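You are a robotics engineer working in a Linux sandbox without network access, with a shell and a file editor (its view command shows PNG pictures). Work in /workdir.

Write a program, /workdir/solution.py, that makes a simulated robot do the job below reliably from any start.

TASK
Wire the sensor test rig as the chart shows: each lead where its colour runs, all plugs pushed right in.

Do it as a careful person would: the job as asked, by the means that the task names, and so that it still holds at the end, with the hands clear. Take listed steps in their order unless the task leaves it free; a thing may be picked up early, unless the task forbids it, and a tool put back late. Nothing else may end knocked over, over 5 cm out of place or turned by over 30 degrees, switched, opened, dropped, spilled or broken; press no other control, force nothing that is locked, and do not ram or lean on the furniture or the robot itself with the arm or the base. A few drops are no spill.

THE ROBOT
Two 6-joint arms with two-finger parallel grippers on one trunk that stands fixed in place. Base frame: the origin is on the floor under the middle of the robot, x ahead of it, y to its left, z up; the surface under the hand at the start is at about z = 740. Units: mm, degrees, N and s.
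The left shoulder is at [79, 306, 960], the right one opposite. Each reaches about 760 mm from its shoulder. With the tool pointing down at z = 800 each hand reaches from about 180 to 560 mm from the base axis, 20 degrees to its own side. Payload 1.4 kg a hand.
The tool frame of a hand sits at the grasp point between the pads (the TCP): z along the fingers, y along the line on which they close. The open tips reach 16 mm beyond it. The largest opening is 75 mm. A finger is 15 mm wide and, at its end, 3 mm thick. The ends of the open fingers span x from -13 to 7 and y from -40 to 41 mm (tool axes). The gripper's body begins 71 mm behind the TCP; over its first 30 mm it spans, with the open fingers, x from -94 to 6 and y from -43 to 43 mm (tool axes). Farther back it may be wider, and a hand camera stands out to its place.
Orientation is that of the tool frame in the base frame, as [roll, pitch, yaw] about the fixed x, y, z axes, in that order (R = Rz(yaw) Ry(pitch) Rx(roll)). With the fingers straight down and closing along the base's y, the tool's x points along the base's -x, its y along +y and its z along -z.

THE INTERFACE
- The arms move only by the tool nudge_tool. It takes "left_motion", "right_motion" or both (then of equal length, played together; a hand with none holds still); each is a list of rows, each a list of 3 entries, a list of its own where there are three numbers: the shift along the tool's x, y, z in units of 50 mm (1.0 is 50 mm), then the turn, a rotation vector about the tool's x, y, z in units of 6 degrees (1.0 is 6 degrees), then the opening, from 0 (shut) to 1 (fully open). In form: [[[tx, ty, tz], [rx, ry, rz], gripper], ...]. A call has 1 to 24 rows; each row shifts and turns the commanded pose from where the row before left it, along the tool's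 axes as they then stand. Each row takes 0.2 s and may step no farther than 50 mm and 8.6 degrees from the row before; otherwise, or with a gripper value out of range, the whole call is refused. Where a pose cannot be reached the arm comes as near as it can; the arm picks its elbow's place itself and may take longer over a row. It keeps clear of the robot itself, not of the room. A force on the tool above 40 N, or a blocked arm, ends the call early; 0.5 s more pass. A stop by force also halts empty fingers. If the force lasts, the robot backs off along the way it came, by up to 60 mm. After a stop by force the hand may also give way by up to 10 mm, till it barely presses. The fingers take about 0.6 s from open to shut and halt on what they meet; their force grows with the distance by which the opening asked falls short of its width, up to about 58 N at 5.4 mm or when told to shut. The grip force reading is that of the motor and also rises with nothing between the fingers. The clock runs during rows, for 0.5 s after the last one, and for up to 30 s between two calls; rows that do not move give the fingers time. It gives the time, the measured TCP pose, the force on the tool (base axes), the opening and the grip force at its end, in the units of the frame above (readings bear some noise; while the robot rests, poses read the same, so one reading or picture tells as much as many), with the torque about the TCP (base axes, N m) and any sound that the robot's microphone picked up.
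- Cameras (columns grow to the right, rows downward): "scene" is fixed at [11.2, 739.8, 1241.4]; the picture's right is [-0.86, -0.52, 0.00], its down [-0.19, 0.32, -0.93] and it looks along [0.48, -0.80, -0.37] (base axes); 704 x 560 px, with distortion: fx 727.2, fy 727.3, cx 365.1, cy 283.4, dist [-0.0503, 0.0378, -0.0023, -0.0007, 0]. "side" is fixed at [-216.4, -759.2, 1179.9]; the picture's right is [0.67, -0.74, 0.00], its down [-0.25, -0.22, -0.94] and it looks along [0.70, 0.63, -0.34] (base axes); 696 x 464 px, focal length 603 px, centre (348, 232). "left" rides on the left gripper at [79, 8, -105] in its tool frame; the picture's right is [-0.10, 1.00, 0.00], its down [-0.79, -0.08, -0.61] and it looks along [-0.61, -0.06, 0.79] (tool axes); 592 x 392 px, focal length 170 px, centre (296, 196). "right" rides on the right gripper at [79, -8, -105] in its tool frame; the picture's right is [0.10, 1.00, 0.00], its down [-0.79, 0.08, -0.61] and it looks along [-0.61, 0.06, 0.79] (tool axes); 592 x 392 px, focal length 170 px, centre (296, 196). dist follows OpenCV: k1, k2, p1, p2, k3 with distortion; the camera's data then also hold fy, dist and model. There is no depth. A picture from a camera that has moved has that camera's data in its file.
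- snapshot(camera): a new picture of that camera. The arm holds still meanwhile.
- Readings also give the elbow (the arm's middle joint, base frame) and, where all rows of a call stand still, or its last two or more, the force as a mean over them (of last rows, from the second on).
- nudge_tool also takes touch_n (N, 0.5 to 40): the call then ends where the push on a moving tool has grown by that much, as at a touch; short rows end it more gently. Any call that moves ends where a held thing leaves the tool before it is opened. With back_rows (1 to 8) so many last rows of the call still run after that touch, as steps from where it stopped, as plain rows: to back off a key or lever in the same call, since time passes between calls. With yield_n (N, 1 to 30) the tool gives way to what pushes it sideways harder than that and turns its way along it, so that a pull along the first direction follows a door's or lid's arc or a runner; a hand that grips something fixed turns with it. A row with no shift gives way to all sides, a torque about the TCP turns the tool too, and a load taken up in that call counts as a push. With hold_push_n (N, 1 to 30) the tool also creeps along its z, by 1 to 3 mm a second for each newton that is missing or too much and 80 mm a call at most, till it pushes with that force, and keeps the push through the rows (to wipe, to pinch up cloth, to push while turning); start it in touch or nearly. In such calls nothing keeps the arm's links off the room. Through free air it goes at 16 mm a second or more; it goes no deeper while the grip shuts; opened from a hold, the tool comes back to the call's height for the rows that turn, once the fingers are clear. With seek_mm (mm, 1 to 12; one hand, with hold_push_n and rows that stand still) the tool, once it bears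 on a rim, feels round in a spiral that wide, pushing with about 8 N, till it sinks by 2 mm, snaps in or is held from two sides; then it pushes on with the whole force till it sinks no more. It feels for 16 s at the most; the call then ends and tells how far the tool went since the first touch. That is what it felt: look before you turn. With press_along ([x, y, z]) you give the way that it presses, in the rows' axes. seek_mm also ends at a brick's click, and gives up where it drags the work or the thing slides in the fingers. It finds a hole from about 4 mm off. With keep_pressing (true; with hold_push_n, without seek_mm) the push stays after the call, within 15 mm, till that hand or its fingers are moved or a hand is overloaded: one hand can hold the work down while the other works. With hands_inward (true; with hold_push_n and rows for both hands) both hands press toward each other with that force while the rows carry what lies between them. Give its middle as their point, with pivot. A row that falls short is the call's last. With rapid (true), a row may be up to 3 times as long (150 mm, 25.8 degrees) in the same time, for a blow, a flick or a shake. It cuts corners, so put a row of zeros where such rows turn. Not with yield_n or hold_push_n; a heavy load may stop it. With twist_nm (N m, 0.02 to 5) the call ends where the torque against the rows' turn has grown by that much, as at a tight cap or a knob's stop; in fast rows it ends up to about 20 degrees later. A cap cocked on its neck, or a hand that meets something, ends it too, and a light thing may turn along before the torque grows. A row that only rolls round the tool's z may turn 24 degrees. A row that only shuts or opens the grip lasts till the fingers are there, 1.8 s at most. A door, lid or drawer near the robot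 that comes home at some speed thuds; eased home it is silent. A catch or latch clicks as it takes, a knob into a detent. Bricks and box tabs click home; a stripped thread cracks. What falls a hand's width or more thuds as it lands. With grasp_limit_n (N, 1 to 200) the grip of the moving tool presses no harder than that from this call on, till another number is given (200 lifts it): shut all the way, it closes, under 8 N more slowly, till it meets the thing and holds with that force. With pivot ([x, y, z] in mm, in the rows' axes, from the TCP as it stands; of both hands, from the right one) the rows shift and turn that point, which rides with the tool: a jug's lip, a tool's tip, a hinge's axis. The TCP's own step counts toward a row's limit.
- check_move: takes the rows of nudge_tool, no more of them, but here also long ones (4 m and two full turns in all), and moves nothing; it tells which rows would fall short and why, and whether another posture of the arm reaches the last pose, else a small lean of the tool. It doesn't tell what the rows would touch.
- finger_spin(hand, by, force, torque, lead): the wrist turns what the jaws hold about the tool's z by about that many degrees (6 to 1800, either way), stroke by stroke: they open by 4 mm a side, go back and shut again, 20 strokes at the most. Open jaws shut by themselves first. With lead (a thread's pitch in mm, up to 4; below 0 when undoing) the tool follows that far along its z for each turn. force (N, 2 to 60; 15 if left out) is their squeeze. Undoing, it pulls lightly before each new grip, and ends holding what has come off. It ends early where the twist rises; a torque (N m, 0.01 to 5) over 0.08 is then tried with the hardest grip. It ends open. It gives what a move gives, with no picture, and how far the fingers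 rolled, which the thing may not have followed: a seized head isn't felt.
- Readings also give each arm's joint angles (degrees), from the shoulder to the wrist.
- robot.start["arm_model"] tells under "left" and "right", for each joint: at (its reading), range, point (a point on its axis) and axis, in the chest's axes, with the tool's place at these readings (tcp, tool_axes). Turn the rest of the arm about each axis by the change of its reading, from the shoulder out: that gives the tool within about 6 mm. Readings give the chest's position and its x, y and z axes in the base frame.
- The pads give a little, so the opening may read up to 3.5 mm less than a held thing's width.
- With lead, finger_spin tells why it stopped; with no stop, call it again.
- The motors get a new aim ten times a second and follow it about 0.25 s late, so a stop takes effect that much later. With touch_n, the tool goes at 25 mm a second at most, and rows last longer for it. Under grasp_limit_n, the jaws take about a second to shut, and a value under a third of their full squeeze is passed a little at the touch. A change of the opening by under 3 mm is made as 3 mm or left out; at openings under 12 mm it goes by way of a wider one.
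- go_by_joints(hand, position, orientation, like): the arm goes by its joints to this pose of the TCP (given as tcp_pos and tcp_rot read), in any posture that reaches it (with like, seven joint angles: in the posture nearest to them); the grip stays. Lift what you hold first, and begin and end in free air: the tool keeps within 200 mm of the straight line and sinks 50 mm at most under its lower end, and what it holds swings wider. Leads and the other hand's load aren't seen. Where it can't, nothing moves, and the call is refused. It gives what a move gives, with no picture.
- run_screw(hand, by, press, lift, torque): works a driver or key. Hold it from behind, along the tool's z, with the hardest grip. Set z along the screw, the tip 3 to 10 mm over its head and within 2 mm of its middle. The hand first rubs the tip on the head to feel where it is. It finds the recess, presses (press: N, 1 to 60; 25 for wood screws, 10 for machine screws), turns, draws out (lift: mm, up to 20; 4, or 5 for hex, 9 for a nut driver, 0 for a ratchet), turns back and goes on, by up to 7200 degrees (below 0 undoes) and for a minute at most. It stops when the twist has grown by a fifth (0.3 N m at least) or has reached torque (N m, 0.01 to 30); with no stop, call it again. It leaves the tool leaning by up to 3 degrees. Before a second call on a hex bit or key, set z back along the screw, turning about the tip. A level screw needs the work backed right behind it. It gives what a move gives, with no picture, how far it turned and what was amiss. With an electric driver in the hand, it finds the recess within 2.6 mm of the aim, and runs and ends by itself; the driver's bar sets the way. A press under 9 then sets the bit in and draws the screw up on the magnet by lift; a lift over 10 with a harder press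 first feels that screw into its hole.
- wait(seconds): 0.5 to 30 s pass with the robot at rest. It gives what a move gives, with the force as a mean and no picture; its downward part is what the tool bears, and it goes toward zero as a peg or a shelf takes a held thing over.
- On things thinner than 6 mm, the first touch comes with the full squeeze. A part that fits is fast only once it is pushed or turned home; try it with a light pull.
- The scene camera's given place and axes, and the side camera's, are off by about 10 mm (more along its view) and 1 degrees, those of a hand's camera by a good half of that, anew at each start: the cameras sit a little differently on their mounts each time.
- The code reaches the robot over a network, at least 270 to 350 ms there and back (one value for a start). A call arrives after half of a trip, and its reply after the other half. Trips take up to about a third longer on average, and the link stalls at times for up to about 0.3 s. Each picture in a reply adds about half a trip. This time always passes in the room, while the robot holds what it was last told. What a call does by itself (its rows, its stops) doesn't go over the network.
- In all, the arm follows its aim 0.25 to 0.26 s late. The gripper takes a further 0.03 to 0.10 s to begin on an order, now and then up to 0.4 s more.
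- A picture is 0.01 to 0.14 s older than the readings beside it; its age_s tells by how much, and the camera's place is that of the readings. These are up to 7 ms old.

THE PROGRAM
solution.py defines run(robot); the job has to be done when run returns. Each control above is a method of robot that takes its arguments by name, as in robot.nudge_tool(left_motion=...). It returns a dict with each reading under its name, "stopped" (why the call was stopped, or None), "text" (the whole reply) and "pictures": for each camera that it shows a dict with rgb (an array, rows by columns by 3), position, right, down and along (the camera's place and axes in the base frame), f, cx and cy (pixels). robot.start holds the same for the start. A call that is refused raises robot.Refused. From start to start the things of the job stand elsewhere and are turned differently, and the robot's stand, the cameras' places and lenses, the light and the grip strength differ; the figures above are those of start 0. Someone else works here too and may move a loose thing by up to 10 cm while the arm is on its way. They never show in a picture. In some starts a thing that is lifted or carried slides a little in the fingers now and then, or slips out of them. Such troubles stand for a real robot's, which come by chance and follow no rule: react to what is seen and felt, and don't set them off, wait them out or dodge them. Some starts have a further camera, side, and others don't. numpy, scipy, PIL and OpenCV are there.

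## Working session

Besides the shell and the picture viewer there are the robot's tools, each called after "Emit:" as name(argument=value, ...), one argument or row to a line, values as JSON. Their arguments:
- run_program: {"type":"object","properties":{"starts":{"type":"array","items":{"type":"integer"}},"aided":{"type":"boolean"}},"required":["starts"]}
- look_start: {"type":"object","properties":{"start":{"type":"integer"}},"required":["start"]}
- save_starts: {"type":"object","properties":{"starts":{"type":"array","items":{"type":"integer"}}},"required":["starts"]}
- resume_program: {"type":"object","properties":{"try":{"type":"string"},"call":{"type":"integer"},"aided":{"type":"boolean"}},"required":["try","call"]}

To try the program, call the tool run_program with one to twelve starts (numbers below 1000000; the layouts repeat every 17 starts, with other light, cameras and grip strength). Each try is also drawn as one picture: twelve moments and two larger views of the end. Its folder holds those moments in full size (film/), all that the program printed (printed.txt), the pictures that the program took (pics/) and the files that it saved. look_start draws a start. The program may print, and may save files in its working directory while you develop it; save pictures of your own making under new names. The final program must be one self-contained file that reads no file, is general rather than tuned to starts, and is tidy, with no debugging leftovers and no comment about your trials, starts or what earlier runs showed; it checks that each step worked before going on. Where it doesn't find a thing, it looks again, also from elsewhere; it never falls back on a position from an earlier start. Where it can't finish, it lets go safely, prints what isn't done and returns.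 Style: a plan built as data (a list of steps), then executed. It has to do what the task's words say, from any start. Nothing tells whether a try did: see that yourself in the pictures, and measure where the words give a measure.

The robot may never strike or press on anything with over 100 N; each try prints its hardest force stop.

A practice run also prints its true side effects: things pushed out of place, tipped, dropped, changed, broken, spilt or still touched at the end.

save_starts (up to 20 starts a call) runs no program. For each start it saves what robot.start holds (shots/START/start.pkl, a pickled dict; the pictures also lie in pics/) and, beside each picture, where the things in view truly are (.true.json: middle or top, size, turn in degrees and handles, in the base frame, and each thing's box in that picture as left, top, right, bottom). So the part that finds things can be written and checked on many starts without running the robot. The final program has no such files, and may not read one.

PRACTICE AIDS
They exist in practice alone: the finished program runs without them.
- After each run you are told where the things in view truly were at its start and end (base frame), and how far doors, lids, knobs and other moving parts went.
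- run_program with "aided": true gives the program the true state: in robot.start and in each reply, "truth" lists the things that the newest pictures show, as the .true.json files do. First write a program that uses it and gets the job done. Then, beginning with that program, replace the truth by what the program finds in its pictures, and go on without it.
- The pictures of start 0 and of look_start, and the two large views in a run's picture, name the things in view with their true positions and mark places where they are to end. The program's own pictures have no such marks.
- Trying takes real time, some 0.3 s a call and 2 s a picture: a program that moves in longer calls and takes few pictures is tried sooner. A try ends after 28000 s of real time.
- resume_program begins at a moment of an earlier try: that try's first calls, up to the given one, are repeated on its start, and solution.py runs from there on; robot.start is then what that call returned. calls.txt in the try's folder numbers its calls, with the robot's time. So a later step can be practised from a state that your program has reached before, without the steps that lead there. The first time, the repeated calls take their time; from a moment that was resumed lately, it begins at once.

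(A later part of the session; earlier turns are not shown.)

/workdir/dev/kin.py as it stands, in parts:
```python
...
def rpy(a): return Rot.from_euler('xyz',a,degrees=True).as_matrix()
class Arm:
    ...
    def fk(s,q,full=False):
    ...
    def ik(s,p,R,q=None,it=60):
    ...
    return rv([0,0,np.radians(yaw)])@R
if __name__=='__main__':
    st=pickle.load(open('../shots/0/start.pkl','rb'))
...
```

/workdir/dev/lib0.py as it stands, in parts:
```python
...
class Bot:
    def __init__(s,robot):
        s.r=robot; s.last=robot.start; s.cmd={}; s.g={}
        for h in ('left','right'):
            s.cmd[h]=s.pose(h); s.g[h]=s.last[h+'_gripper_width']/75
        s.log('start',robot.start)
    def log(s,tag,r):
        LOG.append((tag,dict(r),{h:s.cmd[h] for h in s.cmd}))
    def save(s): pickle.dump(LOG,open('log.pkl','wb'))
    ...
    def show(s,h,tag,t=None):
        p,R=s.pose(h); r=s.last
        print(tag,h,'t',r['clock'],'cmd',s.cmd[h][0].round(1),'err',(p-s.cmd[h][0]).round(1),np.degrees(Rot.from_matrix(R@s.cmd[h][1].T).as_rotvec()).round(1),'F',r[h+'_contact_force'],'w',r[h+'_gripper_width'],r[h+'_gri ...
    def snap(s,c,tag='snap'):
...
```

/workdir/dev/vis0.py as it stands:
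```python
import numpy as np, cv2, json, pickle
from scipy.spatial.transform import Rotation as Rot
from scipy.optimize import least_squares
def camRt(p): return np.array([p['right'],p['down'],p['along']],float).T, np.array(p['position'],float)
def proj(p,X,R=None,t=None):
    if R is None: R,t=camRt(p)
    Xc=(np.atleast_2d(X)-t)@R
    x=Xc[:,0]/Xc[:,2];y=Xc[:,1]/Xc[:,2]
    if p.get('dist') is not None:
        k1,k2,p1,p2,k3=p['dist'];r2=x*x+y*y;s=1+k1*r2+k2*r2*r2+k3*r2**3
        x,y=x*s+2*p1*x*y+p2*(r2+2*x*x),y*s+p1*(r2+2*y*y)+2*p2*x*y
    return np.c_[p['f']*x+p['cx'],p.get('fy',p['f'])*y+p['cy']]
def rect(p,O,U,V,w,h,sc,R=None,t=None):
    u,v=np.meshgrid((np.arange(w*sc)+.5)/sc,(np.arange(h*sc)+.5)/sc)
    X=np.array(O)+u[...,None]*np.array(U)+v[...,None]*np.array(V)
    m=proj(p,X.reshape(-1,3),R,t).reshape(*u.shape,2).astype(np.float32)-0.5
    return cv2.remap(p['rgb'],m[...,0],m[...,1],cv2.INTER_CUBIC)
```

View /workdir/pics/z.png

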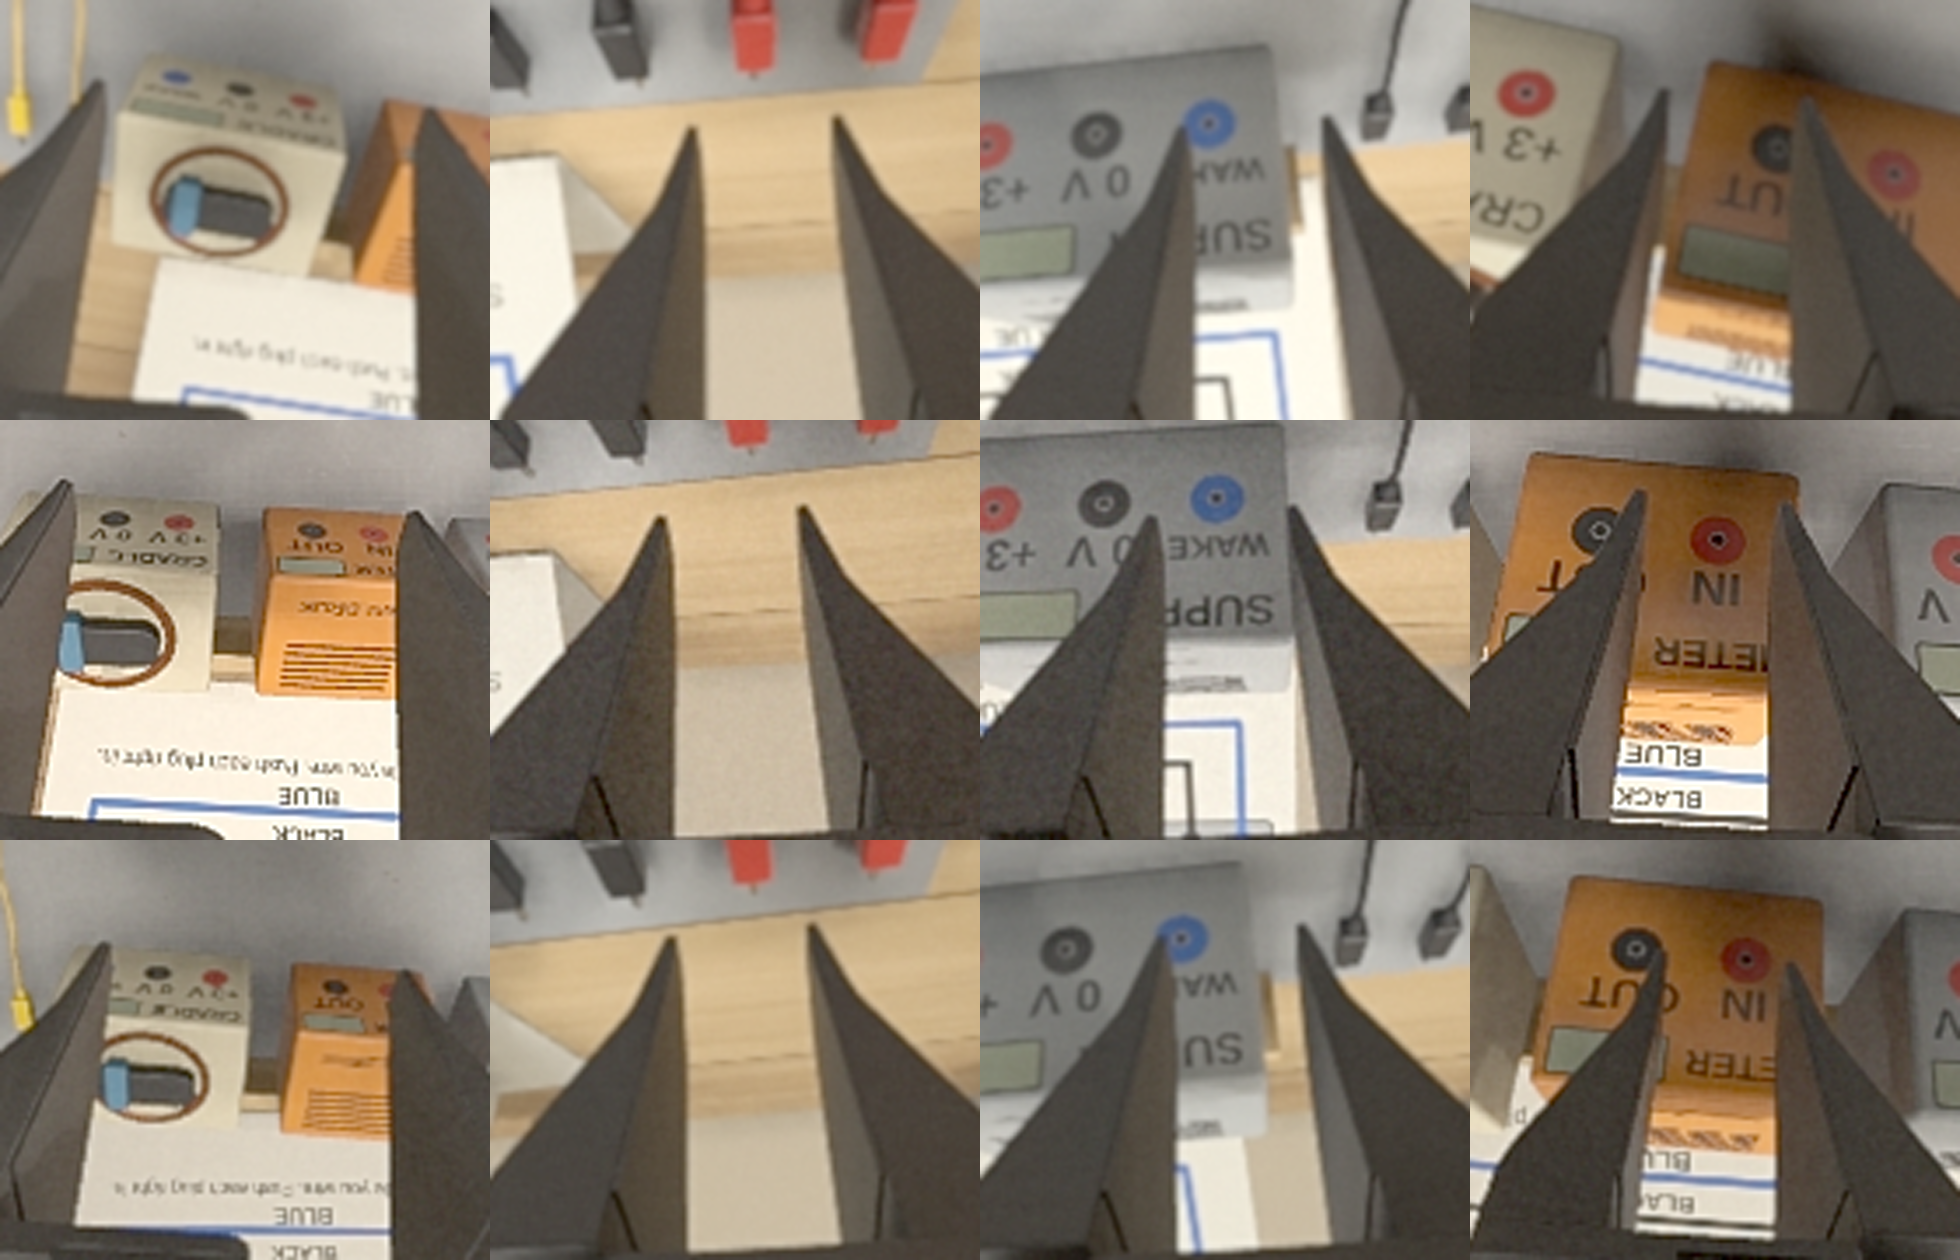

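```bash
cd /workdir/dev; cat > fit1.py <<'E'
import numpy as np, cv2, pickle
from scipy.spatial.transform import Rotation as Rot
from scipy.optimize import least_squares
def rv(v): return Rot.from_rotvec(v).as_matrix()
def rz(a): return rv([0,0,a])
COL=dict(red=(190,50,45),blue=(50,90,190),black=(45,45,45),supply=(125,125,125),meter=(190,100,35),cradle=(170,160,120),
         board=(165,165,165),wood=(200,155,90),lcd=(120,130,100))
BOX={'supply':(145,65,[(40,'blue'),(0,'black'),(-40,'red')],(-4,-59)),
     'meter':(0,50,[(20,'red'),(-20,'black')],(-4,-45)),
     'cradle':(-145,65,[(40,'red'),(0,'black'),(-40,'blue')],(-4,-59))}
def model():
    S=[]
    def add(b,P,T,N,ca,cb,w,face,gid): S.append((b,P,T,N,ca,cb,w,face,gid))
    def line(b,A,B,N,ca,cb,w,face,gid,step=8):
        A,B=np.array(A,float),np.array(B,float);n=max(2,int(np.linalg.norm(B-A)/step))
        for t in (np.arange(n)+.5)/n: add(b,A+t*(B-A),(B-A)/np.linalg.norm(B-A),N,ca,cb,w,face,gid)
    F=(-1,0,0)
    for b,(name,(y0,w,socks,lcd)) in enumerate(BOX.items()):
        for y,c in socks:
            for a in np.arange(16)*np.pi/8:
                add(b,(-50,y+10*np.cos(a),30+10*np.sin(a)),(0,-np.sin(a),np.cos(a)),(0,np.cos(a),np.sin(a)),c,name,1,F,'ring')
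        y1,y2=lcd
        line(b,(-50,y1-2,64),(-50,y2+2,64),(0,0,-1),'lcd',name,.5,F,'lcdbot'+name)
        line(b,(-50,y1,66),(-50,y1,79),(0,1,0),'lcd',name,.5,F,'lcdl'+name,4)
        line(b,(-50,w-6,0),(-50,6-w,0),(0,0,-1),name,'board',.7,F,'bot'+name)
        line(b,(-50,w-6,85),(-50,6-w,85),(0,0,1),'dark','light',.2,F,'top'+name)
        for s in (1,-1):
            line(b,(-44,s*w,0),(44,s*w,0),(0,0,-1),'dark','light',.4,(0,s,0),'side'+name)
    U=(0,0,1)
    for s in (1,-1):
        line(3,(-255,s*400,0),(65,s*400,0),(0,s,0),'board','wood',.7,U,'bside',12)
        line(3,(70,s*235,0),(70,s*395,0),(1,0,0),'board','wood',.7,U,'bback',12)
    line(3,(-260,-395,0),(-260,395,0),(-1,0,0),'board','wood',.7,U,'bfront',16)
    C=dict(COL,dark=(100,100,100),light=(150,150,150))
    M=dict(b=np.array([s[0] for s in S]),P=np.array([s[1] for s in S],float),T=np.array([s[2] for s in S],float),N=np.array([s[3] for s in S],float),
           w=np.array([s[6] for s in S]),F=np.array([s[7] for s in S],float),g=np.array([s[8] for s in S]))
    d=np.array([np.array(C[s[5]],float)-C[s[4]] for s in S]); M['d']=d/np.linalg.norm(d,axis=1)[:,None]; M['c']=np.linalg.norm(d,axis=1)
    M['P'][:,1]+=np.array([145,0,-145,0])[M['b']]
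    return M
M=model()
def prj(p,R,t,X):
    Xc=(X-t)@R
    return np.c_[p['f']*Xc[:,0]/Xc[:,2]+p['cx']-.5,p['f']*Xc[:,1]/Xc[:,2]+p['cy']-.5],Xc[:,2]
def samp(im,uv):
    sh=uv.shape[:-1]; uv=uv.reshape(-1,uv.shape[-2],2).astype(np.float32)
    return cv2.remap(im,uv[...,0],uv[...,1],cv2.INTER_LINEAR,borderMode=cv2.BORDER_REPLICATE).reshape(*sh,-1)
def hidden(t,X):
    h=np.zeros(len(X),bool)
    for y0,w,_,_ in BOX.values():
        lo=np.array([-49,y0-w+1,1]);hi=np.array([49,y0+w-1,84])
        d=X-t;a=(lo-t)/d;b=(hi-t)/d
        n=np.minimum(a,b).max(1);f=np.maximum(a,b).min(1)
        h|=(n<f)&(n<0.99)&(f>0)
    return h
def gripmask(p,hand,width):
    m=np.zeros(p['rgb'].shape[:2],np.uint8)
    s=1 if hand=='left' else -1
    C=np.array([79,8*s,-105.]);R=np.array([[-.1*s,1,0],[-.79,-.08*s,-.61],[-.61,-.06*s,.79]]).T
    for k in (1,-1):
        X=np.array([[x,k*(width/2+y),z] for x,y,z in [(7,0,16),(7,3,16),(-5,0,16),(7,28,-65),(7,0,-65),(-70,0,-65),(-70,28,-65)]],float)
        cv2.fillConvexPoly(m,cv2.convexHull(prj(p,R,C,X)[0].astype(np.int32)),1)
    X=np.array([[x,y,z] for x in (7,-90) for y in (-50,50) for z in (-65,-130)],float)
    cv2.fillConvexPoly(m,cv2.convexHull(prj(p,R,C,X)[0].astype(np.int32)),1)
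    return cv2.dilate(m,np.ones((15,15),np.uint8))
def edges(p,im,mask,R,t,rng):
    P=M['P'];uv,z=prj(p,R,t,P)
    tv=prj(p,R,t,P+M['T'])[0]-uv;nv=prj(p,R,t,P+M['N'])[0]-uv
    n=np.c_[tv[:,1],-tv[:,0]];n/=np.linalg.norm(n,axis=1)[:,None]+1e-9;n*=np.sign((n*nv).sum(1))[:,None]
    H,W=mask.shape
    v=t-P;v/=np.linalg.norm(v,axis=1)[:,None]
    ok=(z>30)&(uv[:,0]>4)&(uv[:,0]<W-5)&(uv[:,1]>4)&(uv[:,1]<H-5)&((v*M['F']).sum(1)>0.15)&~hidden(t,P)
    ok[ok]=mask[uv[ok,1].astype(int),uv[ok,0].astype(int)]==0
    i=np.flatnonzero(ok)
    s=np.arange(-rng-1,rng+1.01,.5)
    pr=(samp(im,uv[i,None]+s[None,:,None]*n[i,None])*M['d'][i,None]).sum(-1)
    g=pr[:,4:]-pr[:,:-4];s=s[2:-2]
    k=(g*np.exp(-.5*(s/rng)**2)).argmax(1).clip(1,len(s)-2);r=np.arange(len(i))
    a,b,c=g[r,k-1],g[r,k],g[r,k+1]
    off=s[k]+.5*np.clip(.5*(a-c)/np.minimum(a-2*b+c,-1e-6),-1,1)
    good=(b>np.maximum(6,.15*M['c'][i]))&(b>=a)&(b>=c)
    return i[good],uv[i][good]+off[good,None]*n[i][good],n[i][good],len(i)
def fit(p,im,mask,R,t,rngs=(6,4,3,2,2)):
    for rng in rngs:
        i,q,n,nv=edges(p,im,mask,R,t,rng)
        for it in range(4):
            def res(x): return ((prj(p,rv(x[3:])@R,t+x[:3],M['P'][i])[0]-q)*n).sum(1)
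            r=res(np.zeros(6));e=np.array([.01]*3+[1e-4]*3)
            J=np.array([(res(np.eye(6)[k]*e[k])-r)/e[k] for k in range(6)]).T
            w=M['w'][i]/(1+(r/(rng*.25))**2)
            Hs=J.T@(w[:,None]*J)+np.diag([1e-3]*3+[30]*3)
            x=-np.linalg.solve(Hs,J.T@(w*r));R=rv(x[3:])@R;t=t+x[:3]
    return R,t,i,q,n,r,nv,Hs
def balance(p,R,t):
    X=np.array([[x,y,0] for x in np.linspace(-230,-90,8) for y in np.linspace(-230,230,24)])
    uv,z=prj(p,R,t,X);ok=(z>20)&(uv>0).all(1)&(uv[:,0]<590)&(uv[:,1]<160)
    c=np.median(p['rgb'][uv[ok,1].astype(int),uv[ok,0].astype(int)],0) if ok.sum()>5 else np.array([150,150,150.])
    return (p['rgb']*(165/c)).astype(np.float32)
def blobs(m):
    n,l,st,c=cv2.connectedComponentsWithStats(m.astype(np.uint8))
    return [(c[k],st[k,4]) for k in range(1,n) if 12<st[k,4]<900 and st[k,4]>.5*st[k,2]*st[k,3]]
def coarse(p,im,mask,R0,t0):
    r,g,b=np.moveaxis(cv2.GaussianBlur(im,(0,0),.8),2,0)
    B={'red':blobs((r>1.7*g)&(g<1.6*b)&(r>60)),'blue':blobs((b>1.5*r)&(b>50))}
    pts=[(np.array([[-50,y0+y,30.]]),c) for y0,w,ss,_ in BOX.values() for y,c in ss if c!='black']
    best=(0,R0,t0);hyp=[(R0,t0)]
    for ia,(A,ca) in enumerate(pts):
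      for (Bp,cb) in pts[ia+1:]:
        if abs(A-Bp).max()>135: continue
        X=np.r_[A,Bp];uv,z=prj(p,R0,t0,X)
        for qa,_ in B[ca]:
          for qb,_ in B[cb]:
            if max(np.linalg.norm(qa-uv[0]),np.linalg.norm(qb-uv[1]))>70 or np.linalg.norm((qa-qb)-(uv[0]-uv[1]))>.4*np.linalg.norm(uv[0]-uv[1]): continue
            x=least_squares(lambda x:np.r_[(prj(p,rv(x[3:])@R0,t0+x[:3],X)[0]-[qa,qb]).ravel(),x[:3]/12,x[3:]/.07],np.zeros(6)).x
            hyp.append((rv(x[3:])@R0,t0+x[:3]))
    for R,t in hyp:
        R,t,i,q,n,r,nv,Hs=fit(p,im,mask,R,t)
        sc=(M['w'][i]*(abs(r)<.7)).sum()
        if sc>best[0]: best=(sc,R,t)
    return best
if __name__=='__main__':
  out={}
  for s,c in {2:(460,-10,0.),4:(461.3,-93,.12),16:(510,-60,0)}.items():
    L=pickle.load(open(f'../runs/003_start{s}/log.pkl','rb'));O=np.array([c[0],c[1],751]);Z=rz(np.radians(c[2]))
    last=L[0][1];ims=[];out[s]=[]
    for tag,r,cmd in L[1:]:
        if tag!='snap': last=r;continue
        (h,p),=r['pictures'].items()
        R0=Z.T@np.array([p['right'],p['down'],p['along']]).T;t0=Z.T@(p['position']-O)
        im=balance(p,R0,t0);mask=gripmask(p,h,last[h+'_gripper_width'])
        sc,R,t=coarse(p,im,mask,R0,t0)
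        R,t,i,q,n,res,nv,Hs=fit(p,im,mask,R,t,(3,2,2))
        out[s].append(dict(h=h,p=p,last=last,cmd=cmd[h],R=R,t=t,R0=R0,t0=t0,i=i,q=q,n=n,res=res,nv=nv,H=Hs,O=O,Z=Z))
        v=p['rgb'].copy();v[mask>0]//=2;v=cv2.resize(v,None,fx=2,fy=2)
        for u in prj(p,R,t,M['P'])[0]:
            if abs(u).max()<1e4: cv2.circle(v,tuple((2*u+.5).round().astype(int)),1,(255,0,255),-1)
        for u in q[abs(res)<.7]: cv2.circle(v,tuple((2*u+.5).round().astype(int)),1,(0,255,0),-1)
        ims.append(v[100:560,150:1034])
        if s==2: print(h,t0.round(),(t-t0).round(1),np.degrees(Rot.from_matrix(R@R0.T).as_rotvec()).round(1),(abs(res)<.7).sum(),nv,'%.2f'%np.median(abs(res)))
    if s==2: cv2.imwrite('../pics/z.png',np.vstack([np.hstack(ims[k:k+2]) for k in (0,6,16,38)])[...,::-1])
  pickle.dump(out,open('fits.pkl','wb'))
E
time python3 fit1.py
```

```text
left [-219.  345.  202.] [ 1.7 -5.  -1.3] [ 0.3  1.6 -1.2] 118 213 0.19
left [-135.  337.  117.] [31.9 16.4  4.2] [-2.4  6.3 -6.3] 11 67 0.11
left [-239.  343.  139.] [-1.9 -5.8 -3.6] [ 0.3  0.9 -1.3] 109 196 0.27
left [-223.  266.  196.] [ 0.2 -3.4 -2.4] [ 0.6  1.2 -1.2] 135 268 0.33
left [-136.  281.  115.] [-4.4 -5.2 -7.7] [ 0.7 -1.  -1.5] 46 104 0.29
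left [-237.  298.  139.] [-3.5 -3.4 -5.4] [ 0.5  0.3 -1. ] 120 207 0.33
left [-241.  179.  200.] [-2.1 -5.  -5.4] [ 0.8  0.3 -1. ] 110 205 0.41
left [-234.  207.  127.] [-3.6 -2.4 -6.2] [ 1.  -0.1 -1.3] 126 227 0.33
left [-236.  207.  102.] [-3.2 -2.4 -5. ] [ 1.   0.3 -1.2] 114 210 0.30
left [-245.  210.  123.] [-3.4 -1.8 -6.5] [ 1.  -0.1 -1.1] 114 219 0.32
left [-241.  164.  188.] [ 2.3 -1.2 -0.6] [ 0.7  1.6 -1.4] 117 235 0.29
left [-235.  154.  129.] [-3.  -0.1 -8.6] [ 1.1 -0.8 -1.3] 115 227 0.30
left [-236.  154.  103.] [-4.2  0.2 -9.4] [ 1.1 -1.  -1.2] 92 201 0.28
left [-246.  156.  122.] [-2.7  0.  -7.7] [ 1.1 -0.3 -1.3] 100 212 0.24
left [-245.  121.  179.] [ 3.3 -1.4 -0.2] [ 1.1  1.8 -1.4] 117 248 0.33
left [-236.  114.  128.] [-2.2 -2.2 -7.9] [ 1.3 -0.5 -1.1] 118 232 0.37
left [-238.  115.  103.] [-1.4 -2.7 -6.8] [ 1.3 -0.  -1. ] 94 206 0.27
left [-250.  118.  122.] [-2.3 -1.6 -7.6] [ 1.4 -0.2 -1.2] 94 214 0.30
left [-250.    5.  171.] [ 1.8 -2.  -7.4] [ 1.4  0.3 -1.4] 119 253 0.32
left [-238.   26.  131.] [-1.3 -4.  -9.2] [ 1.6 -0.3 -1.4] 100 237 0.30
left [-237.   25.  106.] [-1.4 -2.9 -9.2] [ 1.5 -0.3 -1.4] 83 217 0.20
left [-244.   30.  122.] [ 3.1 -1.2 -3.8] [ 1.5  1.5 -1.3] 94 227 0.21
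left [-245.   -7.  183.] [ 5.6  0.1 -2.5] [ 1.2  1.7 -1.6] 124 262 0.34
left [-236.  -11.  134.] [ 4.2 -0.7 -2.7] [ 1.4  1.8 -1.5] 116 240 0.36
left [-236.  -12.  107.] [  0.9  -2.5 -10. ] [ 1.6 -0.3 -1.2] 92 212 0.19
left [-247.  -10.  119.] [ 2.  -1.5 -6.9] [ 1.6  0.8 -1.3] 94 215 0.29
left [-278.  399.  287.] [10.2 -5.8  5.4] [-0.1  2.8 -1.4] 186 281 0.22
right [-219. -342.  205.] [ 3.5 -2.7  4.9] [-4.1  4.9  1.9] 94 201 0.34
right [-129. -326.  114.] [ 9.5  9.8 20.3] [-5.6  6.9  0.9] 14 58 0.09
right [-238. -343.  141.] [ 3.9 -2.4  5.4] [-3.8  5.6  2.1] 93 183 0.18
right [-222. -263.  198.] [ 2.3 -7.1  2.7] [-5.6  4.3  1.9] 132 245 0.33
right [-131. -300.  115.] [ 9.9 22.  26.4] [-6.7  9.8 -2. ] 21 112 0.09
right [-238. -299.  139.] [ 2.4 -6.7  2.4] [-4.7  4.5  2. ] 119 211 0.34
right [-241. -210.  172.] [  4.1 -11.2   3.2] [-6.1  3.8  2.5] 122 214 0.30
right [-232. -208.  128.] [  4.  -12.8   0.9] [-6.4  3.6  1.9] 118 202 0.32
right [-232. -206.  102.] [  2.9 -14.8   0.3] [-6.3  3.3  2. ] 95 171 0.18
right [-241. -206.  125.] [  3.8 -13.9   0.1] [-6.5  3.5  2.1] 119 206 0.28
right [-249. -166.  183.] [  4.6 -16.   -1.5] [-7.1  2.3  2.3] 139 251 0.38
right [-232. -152.  127.] [  4.  -16.4  -1.1] [-7.2  2.5  2.3] 111 217 0.29
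right [-233. -152.  101.] [  3.6 -17.5  -1. ] [-7.1  2.5  2.2] 96 195 0.22
right [-244. -152.  123.] [  4.  -17.7  -1.3] [-7.2  2.6  2.1] 109 206 0.31
right [-241.  -97.  186.] [  4.5 -17.2  -2.7] [-7.3  2.5  2.9] 122 227 0.27
right [-233. -111.  131.] [  5.6 -17.9  -1.7] [-7.6  2.3  2.1] 122 222 0.37
right [-233. -110.  104.] [  5.1 -18.1  -2.6] [-7.7  2.   1.9] 100 197 0.27
right [-244. -111.  125.] [  5.9 -18.5  -2.3] [-7.7  2.3  2.2] 113 210 0.31
right [-235.   -1.  189.] [  7.7 -16.8  -3.7] [-7.7  2.7  3. ] 121 233 0.39
right [-234.  -26.  127.] [ 11.  -19.3  -0. ] [-8.2  3.   2.3] 87 220 0.26
right [-232.  -26.  107.] [  8.4 -20.5  -4. ] [-8.1  1.6  2.5] 96 210 0.27
right [-243.  -29.  124.] [  8.6 -20.9  -4.7] [-8.2  1.5  2.5] 91 210 0.27
right [-244.  -19.  185.] [ 25.8 -18.4  12.2] [-8.2  6.   2.6] 134 256 0.35
right [-236.   12.  130.] [ 11.3 -19.7   0.4] [-8.3  2.9  2.9] 93 229 0.34
right [-234.   16.  107.] [  8.5 -21.2  -5.6] [-8.3  1.   2.8] 92 206 0.31
right [-242.   13.  123.] [  9.7 -17.6  -7.6] [-8.8  0.9  1.9] 100 220 0.36
right [-278. -378.  290.] [11.  -2.3  8.1] [-2.6  6.   2.8] 172 279 0.27/workdir/dev/fit1.py:51: RuntimeWarning: divide by zero encountered in divide
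  d=X-t;a=(lo-t)/d;b=(hi-t)/d

real	0m21.536s
user	0m20.552s
sys	0m1.280s
```

View /workdir/pics/z.png

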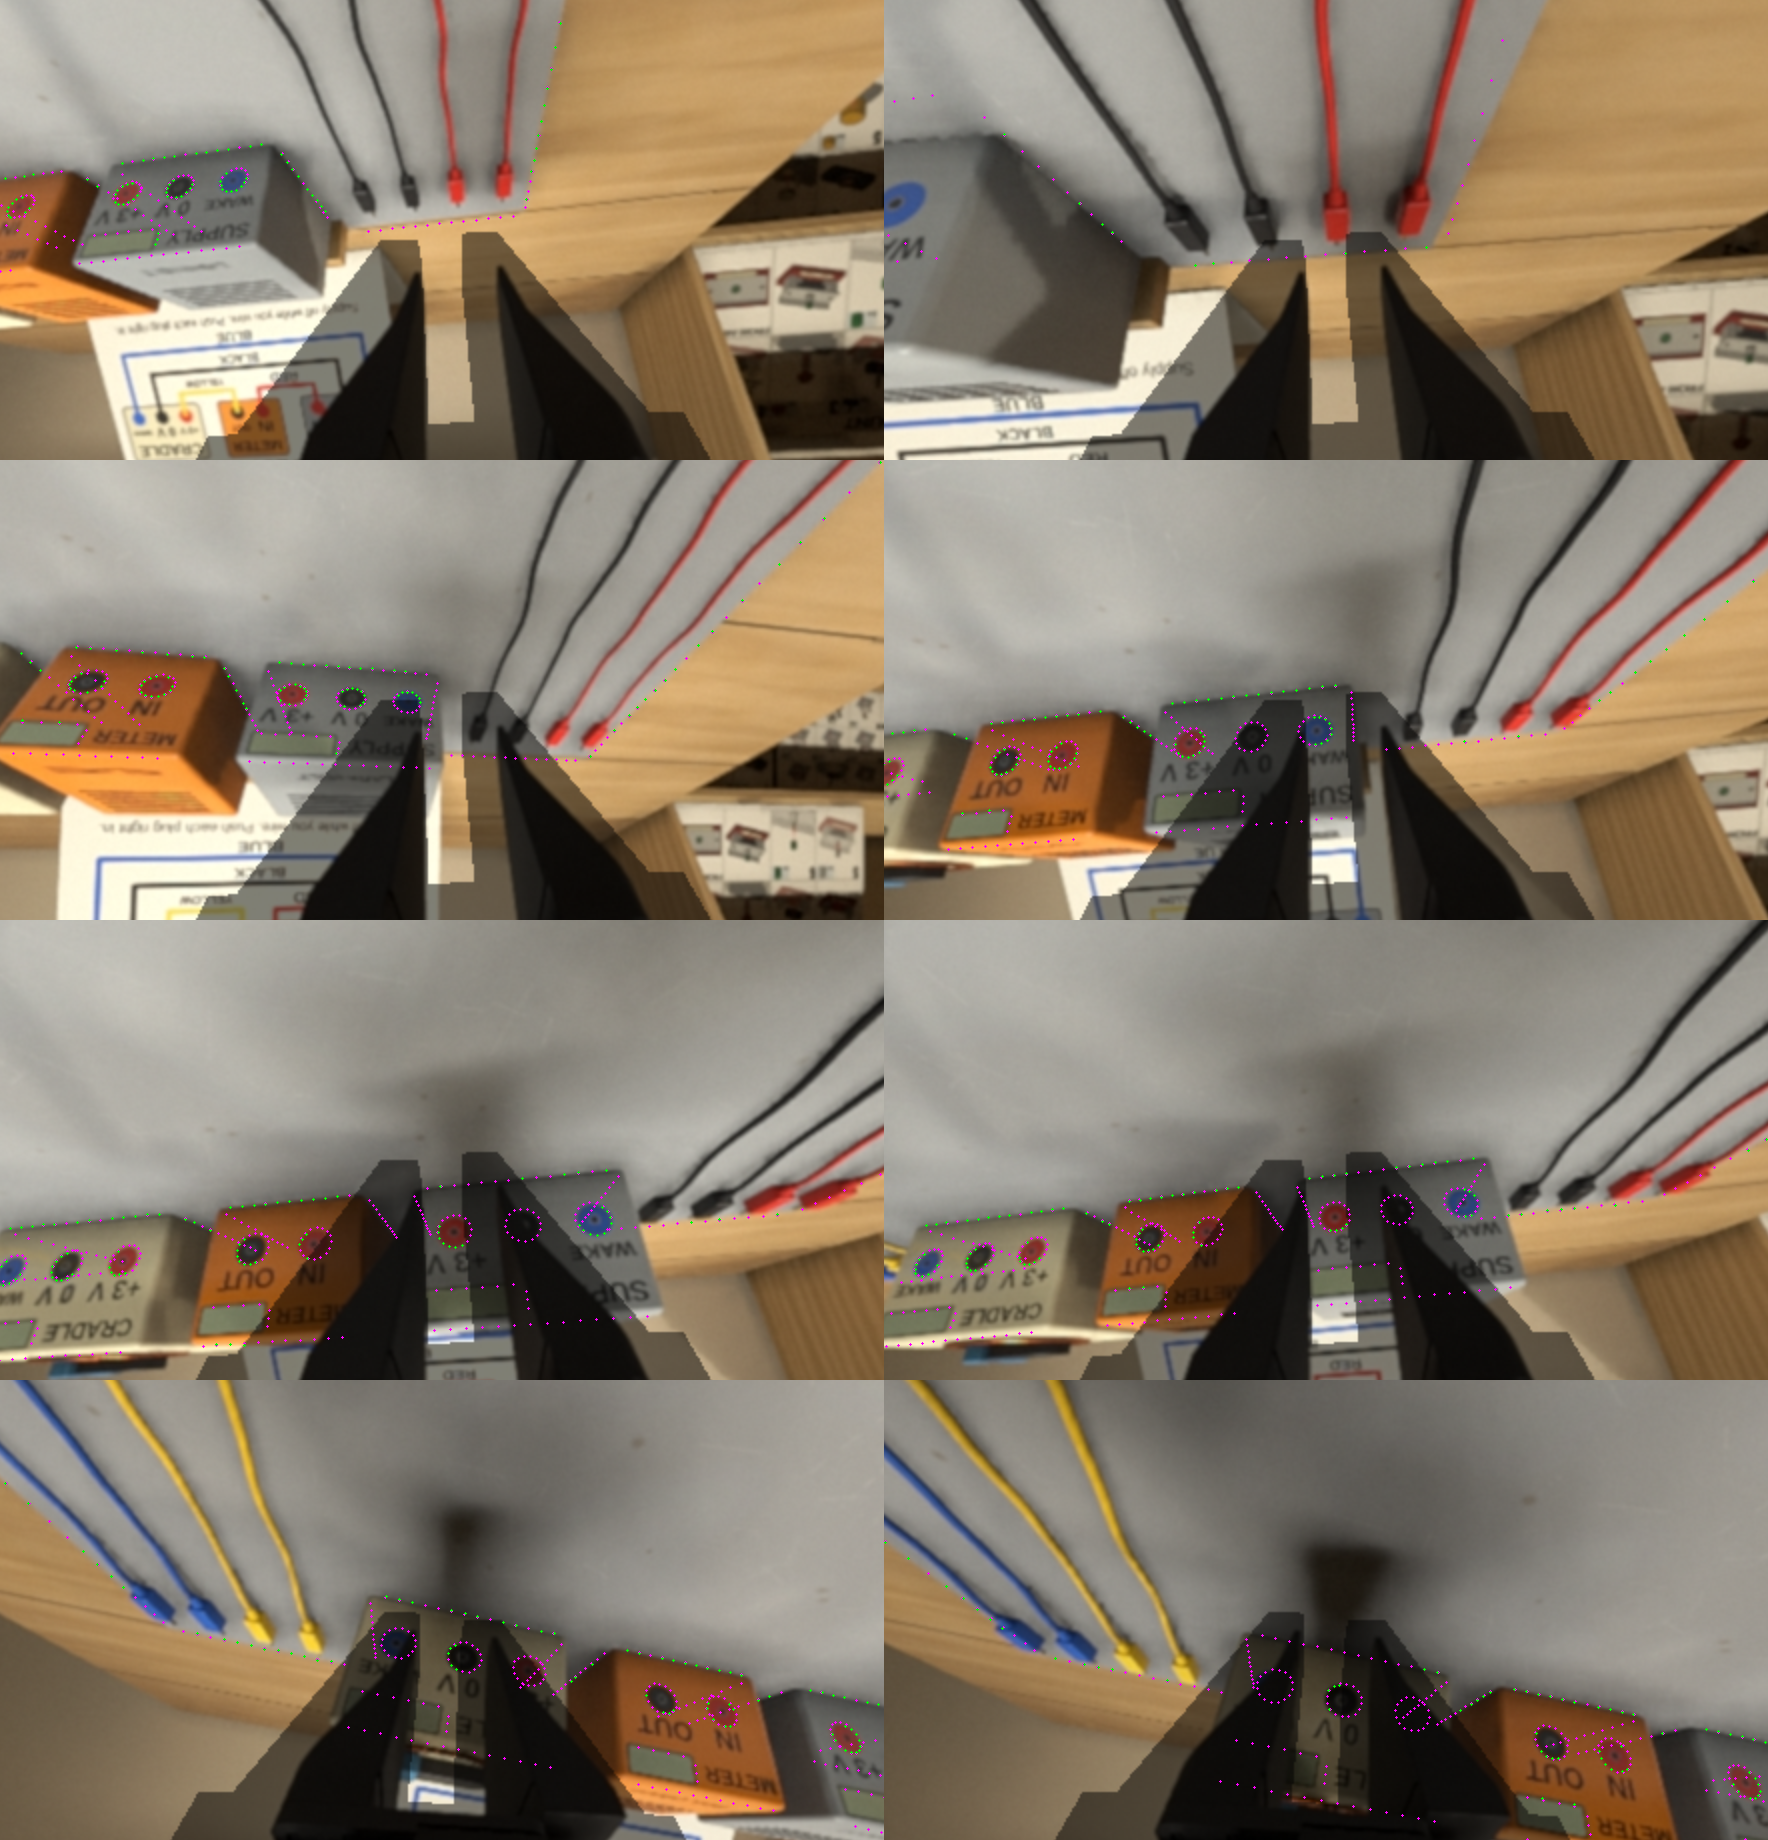

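```bash
cd /workdir/dev; cat > ba1.py <<'E'
from fit1 import *
import fit1, warnings; warnings.simplefilter('ignore')
from scipy.sparse import lil_matrix
D=pickle.load(open('fits.pkl','rb'))
V=[v for s in D for v in D[s] if (abs(v['res'])<.7).sum()>80]
G=sorted(set(M['g'])); P0=M['P'].copy()
ring=M['g']=='ring'
for v in V:
    v['im']=balance(v['p'],v['R0'],v['t0']); v['mask']=gripmask(v['p'],v['h'],v['last'][v['h']+'_gripper_width'])
# params: one offset per group along N, ring z, ring spacing scale
yc=np.array([145,0,-145,0])[M['b']]
cy=np.round(P0[:,1]-10*M['N'][:,1]-yc)
B=[(M['g']==g)[:,None]*M['N'] for g in G if not g.startswith('bot')]; names=[g for g in G if not g.startswith('bot')]
B+=[ring[:,None]*np.array([0,0,1.]),ring[:,None]*np.c_[0*cy,cy/40,0*cy],np.array([g.startswith('bot') for g in M['g']])[:,None]*np.array([1.,0,0])];names+=['ringz','ringsp','botx']
B=np.array(B);a=np.zeros(len(B))
for rng in (5,4,3,3,2,2,2):
    M['P']=P0+np.tensordot(a,B,1)
    obs=[edges(v['p'],v['im'],v['mask'],v['R'],v['t'],rng) for v in V]
    for it in range(3):
        S=np.eye(len(a))*.05;g=-.05*a;keep=[]
        P=P0+np.tensordot(a,B,1)
        for v,(i,q,n,_) in zip(V,obs):
            f=lambda x,Pp:((prj(v['p'],rv(x[3:])@v['R'],v['t']+x[:3],Pp[i])[0]-q)*n).sum(1)
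            z=np.zeros(6);r=f(z,P);e=np.array([.01]*3+[1e-4]*3)
            J=np.array([(f(np.eye(6)[k]*e[k],P)-r)/e[k] for k in range(6)]).T
            K=np.array([(f(z,P+.01*b)-r)/.01 for b in B]).T
            w=1/(1+(r/(rng*.3))**2)
            Hi=np.linalg.inv(J.T@(w[:,None]*J)+np.diag([1e-3]*3+[30]*3));C=J.T@(w[:,None]*K);b=-J.T@(w*r)
            S+=K.T@(w[:,None]*K)-C.T@Hi@C;g+=-K.T@(w*r)-C.T@Hi@b;keep.append((Hi,C,b,r,i))
        da=np.linalg.solve(S,g);a+=da
        for v,(Hi,C,b,r,i) in zip(V,keep):
            x=Hi@(b-C@da);v['R']=rv(x[3:])@v['R'];v['t']=v['t']+x[:3]
r=np.concatenate([k[3] for k in keep]);i=np.concatenate([k[4] for k in keep])
for nme,x in zip(names,a):
    m=M['g'][i]==nme
    print(nme,round(x,2),m.sum(),np.median(abs(r[m])).round(2) if m.any() else '')
from vis0 import rect
acc=[]
for v in V:
    if v['t'][2]>140: continue
    p=dict(v['p'],rgb=v['im']);o=rect(p,[-50,220,95],[0,-1,0],[0,0,-1],440,105,4,v['R'],v['t'])
    mk=rect(dict(p,rgb=(v['mask']==0).astype(np.float32)),[-50,220,95],[0,-1,0],[0,0,-1],440,105,4,v['R'],v['t'])
    y=220-np.arange(1760)/4
    acc.append((o,(mk>.5)*np.exp(-((y-v['t'][1])/70)**2)[None]))
A=sum(o*w[...,None] for o,w in acc)/(sum(w for o,w in acc)[...,None]+1e-9)
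np.save('face.npy',A);A=A.clip(0,255).astype(np.uint8)
for z in range(0,91,10): A[(95-z)*4,::6]=(0,255,0)
for y in range(-220,220,10): A[::6,(220-y)*4-1]=(0,255,0)
cv2.imwrite('../pics/z.png',A[...,::-1])
pickle.dump(D,open('fits2.pkl','wb'))
E
time python3 ba1.py
```

```text
bback -1.73 1112 0.16
bfront -0.62 97 0.12
bside -1.69 1860 0.11
lcdbotcradle 1.22 603 0.07
lcdbotmeter 0.02 395 0.08
lcdbotsupply 1.65 679 0.13
lcdlcradle -1.81 325 0.09
lcdlmeter -1.7 285 0.09
lcdlsupply -1.68 320 0.13
ring -0.71 14763 0.09
sidecradle -1.7 454 0.23
sidemeter -2.23 398 0.18
sidesupply -1.99 480 0.21
topcradle -3.51 1219 0.22
topmeter -3.17 1001 0.16
topsupply -3.38 1197 0.17
ringz 1.53 0 
ringsp 0.01 0 
botx 1.67 0 
real	0m28.380s
user	0m40.038s
sys	0m6.615s
```

View /workdir/pics/z.png

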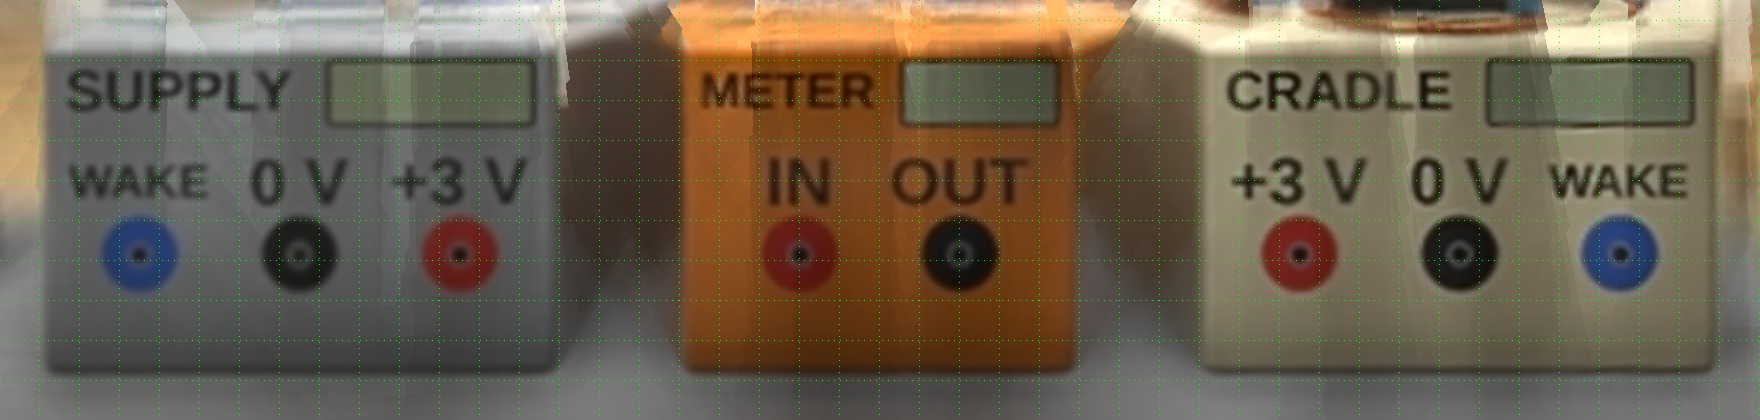

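```bash
cd /workdir/dev; cat > arm1.py <<'E'
from kin import *
from scipy.optimize import least_squares
np.set_printoptions(suppress=True,linewidth=200,precision=2)
D=pickle.load(open('fits2.pkl','rb'))
for s in D:
  st=pickle.load(open(f'../shots/{s}/start.pkl','rb'))
  for h in ('left','right'):
    A=Arm(st,h);V=[v for v in D[s] if v['h']==h and (abs(v['res'])<.7).sum()>80]
    for v in V:
        v['q']=np.array(v['last'][h+'_joint angles'])[A.idx];p=np.array(v['last'][h+'_tcp_pos']);R=rpy(v['last'][h+'_tcp_rot'])
        v['pr'],v['Rr']=p,R
        p0,R0,P,X=A.fk(v['q'],True);v['J']=np.r_[np.cross(X,p0-P).T,X.T]
        v['fkerr']=np.linalg.norm(p0-p)
        Rc=v['Z']@v['R0'];tc=v['Z']@v['t0']+v['O']
        v['mR'],v['mt']=R.T@Rc,R.T@(tc-p)
        v['Rw'],v['tw']=v['Z']@v['R'],v['Z']@v['t']+v['O']
        cm=[(P[1]+P[2])/2,(P[2]+P[3])/2,(P[3]+P[4])/2,(P[5]+p0)/2+.3*(P[5]-p0)];ms=[1.5,1.0,.8,.9]
        tau=np.zeros(6)
        for k,(c,m) in enumerate(zip(cm,ms)):
            for j in range([2,3,4,6][k]): tau[j]+=X[j]@np.cross((c-P[j])/1000,[0,0,-9.8*m])
        v['tau']=tau
        qc,_=A.ik(v['cmd'][0],v['cmd'][1],v['q']);v['lag']=qc-v['q']
    def model(x,v,mode):
        dq=x[:6].copy()
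        if mode>=1: dq+=x[12:18]*v['tau']
        if mode>=2: dq+=x[18:24]*np.tanh(v['lag']/.2)
        p,R=A.fk(v['q']+dq);p0,R0=A.fk(v['q'])
        p=p+v['pr']-p0;R=R@R0.T@v['Rr']
        Rc=R@v['mR']@rv(np.radians(x[9:12]));tc=p+R@(v['mt']+x[6:9])
        # error at the tcp
        d=v['mR'].T@(-v['mt'])
        return np.r_[(v['tw']+v['Rw']@d)-(tc+Rc@d),np.degrees(Rot.from_matrix(v['Rw']@Rc.T).as_rotvec())]
    sig=np.array([3]*6+[4]*3+[.6]*3+[.2]*6+[.3]*6)
    for mode in (0,1,2):
        f=lambda x:np.r_[np.concatenate([model(x,v,mode)/np.array([.6]*3+[.2]*3) for v in V]),x/sig]
        x=least_squares(f,np.zeros(24)).x
        E=np.array([model(x,v,mode) for v in V])
        print(s,h,mode,'rms',E.std(0),'off',x[:6],'mount',x[6:12],*( ['cmp',x[12:18]] if mode else []),*(['bl',x[18:]] if mode>1 else []))
    print('fkerr',np.mean([v['fkerr'] for v in V]),'tau',V[5]['tau'],V[-2]['tau'])
E
python3 arm1.py
```

```text
2 left 0 rms [0.63 0.73 0.69 0.1  0.22 0.1 ] off [-0.33  0.5   0.41  0.35 -0.32 -1.3 ] mount [ 1.16 -7.94  5.46 -1.49 -0.32  0.27]
2 left 1 rms [0.52 0.77 0.46 0.12 0.21 0.1 ] off [-0.18 -0.26  0.26  0.22 -0.04 -1.21] mount [ 0.67 -7.93  6.11 -1.24 -0.42  0.17] cmp [ 0.    0.06  0.07  0.16 -0.06 -0.  ]
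2 left 2 rms [0.48 0.55 0.42 0.12 0.2  0.08] off [-0.2  -0.14  0.12  0.23 -0.04 -1.21] mount [ 0.98 -7.97  5.82 -1.26 -0.46  0.18] cmp [ 0.    0.06  0.09  0.12 -0.06  0.  ] bl [-0.13 -0.06 -0.03 -0.05 -0.03 -0.04]
fkerr 0.42108678714324405 tau [ 0.    5.55  4.9   0.77 -0.08 -0.  ] [ 0.   10.1   5.24  0.54 -0.16  0.  ]
2 right 0 rms [0.57 1.7  0.97 0.17 0.21 0.12] off [ 0.02  1.19 -0.25  4.64  1.31 -3.86] mount [-15.16   0.39   7.9   -0.99  -1.29  -1.09]
2 right 1 rms [0.48 1.58 0.89 0.1  0.16 0.11] off [ 0.37 -0.27 -0.07  4.38  1.78 -3.6 ] mount [-15.99  -0.01   9.82  -0.58  -1.07  -0.91] cmp [ 0.    0.12  0.02  0.6  -0.18 -0.  ]
2 right 2 rms [0.51 1.4  0.58 0.11 0.2  0.09] off [ 0.44 -0.32 -0.07  4.45  1.77 -3.62] mount [-15.95   0.1    9.85  -0.53  -1.05  -0.89] cmp [ 0.    0.12  0.02  0.46 -0.15 -0.  ] bl [-0.16 -0.12  0.02 -0.01  0.1   0.01]
fkerr 0.4265601708158491 tau [ 0.    5.24  4.91  0.79 -0.05 -0.  ] [ 0.    9.62  5.21  0.57 -0.15  0.  ]
4 left 0 rms [0.89 1.14 1.37 0.17 0.24 0.12] off [-0.41  0.69  0.67 -3.09 -1.69 -0.19] mount [ 2.05  1.5  -6.1  -1.18  0.22  0.03]
4 left 1 rms [0.7  0.95 0.71 0.17 0.2  0.15] off [-0.17 -1.19  0.41 -3.02 -1.06 -0.05] mount [ 1.59  0.97 -3.91 -0.53  0.01 -0.1 ] cmp [-0.    0.12  0.15 -0.08  0.03 -0.  ]
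4 left 2 rms [0.5  0.67 0.58 0.17 0.21 0.1 ] off [-0.16 -1.01  1.13 -3.14 -1.01 -0.07] mount [ 1.91  1.14 -4.58 -0.5  -0.04 -0.14] cmp [-0.    0.12  0.    0.03  0.01 -0.  ] bl [-0.11 -0.07 -0.15 -0.05  0.05  0.02]
fkerr 0.4090631371548259 tau [ 0.    7.05  5.01  0.7  -0.12 -0.  ] [ 0.   11.25  5.43  0.5  -0.16  0.  ]
4 right 0 rms [0.69 1.08 0.59 0.1  0.13 0.1 ] off [-0.6   0.42 -0.43  1.6  -1.35  0.32] mount [-10.53  -0.5    6.95  -0.45   0.07   0.13]
4 right 1 rms [0.5  0.99 0.42 0.07 0.11 0.1 ] off [-0.47 -0.44 -0.67  1.32 -1.16  0.41] mount [-10.63  -0.74   8.    -0.25   0.14   0.2 ] cmp [-0.    0.08  0.07  0.56 -0.11 -0.  ]
4 right 2 rms [0.44 0.78 0.3  0.06 0.12 0.08] off [-0.5  -0.33 -0.77  1.5  -1.17  0.37] mount [-10.06  -0.57   7.87  -0.29   0.18   0.2 ] cmp [-0.    0.08  0.06  0.41 -0.07  0.  ] bl [-0.17 -0.08 -0.02 -0.09 -0.05 -0.02]
fkerr 0.4815115692720727 tau [ 0.    4.72  4.88  0.82 -0.    0.  ] [ 0.    9.68  5.17  0.56 -0.15  0.  ]
16 left 0 rms [0.51 0.81 0.58 0.06 0.18 0.09] off [ 0.15 -0.12  0.53  0.72  1.24  0.98] mount [-6.25 -5.59  1.95 -0.16  0.3   0.46]
16 left 1 rms [0.52 0.75 0.48 0.05 0.2  0.09] off [ 0.12 -0.07 -0.12  0.5   1.2   0.95] mount [-6.45 -5.67  1.43 -0.16  0.33  0.49] cmp [-0.   -0.    0.14  0.09  0.04 -0.  ]
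16 left 2 rms [0.43 0.48 0.32 0.06 0.15 0.06] off [ 0.29 -0.   -0.35  0.52  1.32  1.  ] mount [-6.46 -5.41  1.43 -0.17  0.32  0.48] cmp [ 0.   -0.    0.17  0.1  -0.01  0.  ] bl [-0.18 -0.06 -0.01 -0.03 -0.16 -0.02]
fkerr 0.4465079461405248 tau [ 0.    7.7   5.12  0.75 -0.08 -0.  ] [ 0.   12.23  5.65  0.55 -0.15  0.  ]
16 right 0 rms [0.53 1.27 0.82 0.09 0.15 0.1 ] off [-0.29  0.5   0.15  2.29  0.29  0.6 ] mount [ 3.3  -1.6  -7.44 -0.22 -0.17  0.07]
16 right 1 rms [0.5  1.25 0.8  0.07 0.14 0.1 ] off [-0.24  0.22 -0.15  2.06  0.32  0.62] mount [ 3.27 -1.73 -7.01 -0.16 -0.18  0.08] cmp [ 0.    0.02  0.06  0.38 -0.1  -0.  ]
16 right 2 rms [0.37 0.81 0.67 0.06 0.14 0.08] off [-0.2   0.31 -0.46  2.11  0.31  0.63] mount [ 3.4  -1.7  -7.23 -0.17 -0.18  0.06] cmp [-0.    0.02  0.12  0.27 -0.08  0.  ] bl [-0.21 -0.07  0.01 -0.05 -0.04 -0.03]
fkerr 0.41678110530458595 tau [ 0.    6.42  4.99  0.82 -0.02 -0.  ] [ 0.   11.39  5.51  0.58 -0.15  0.  ]
```

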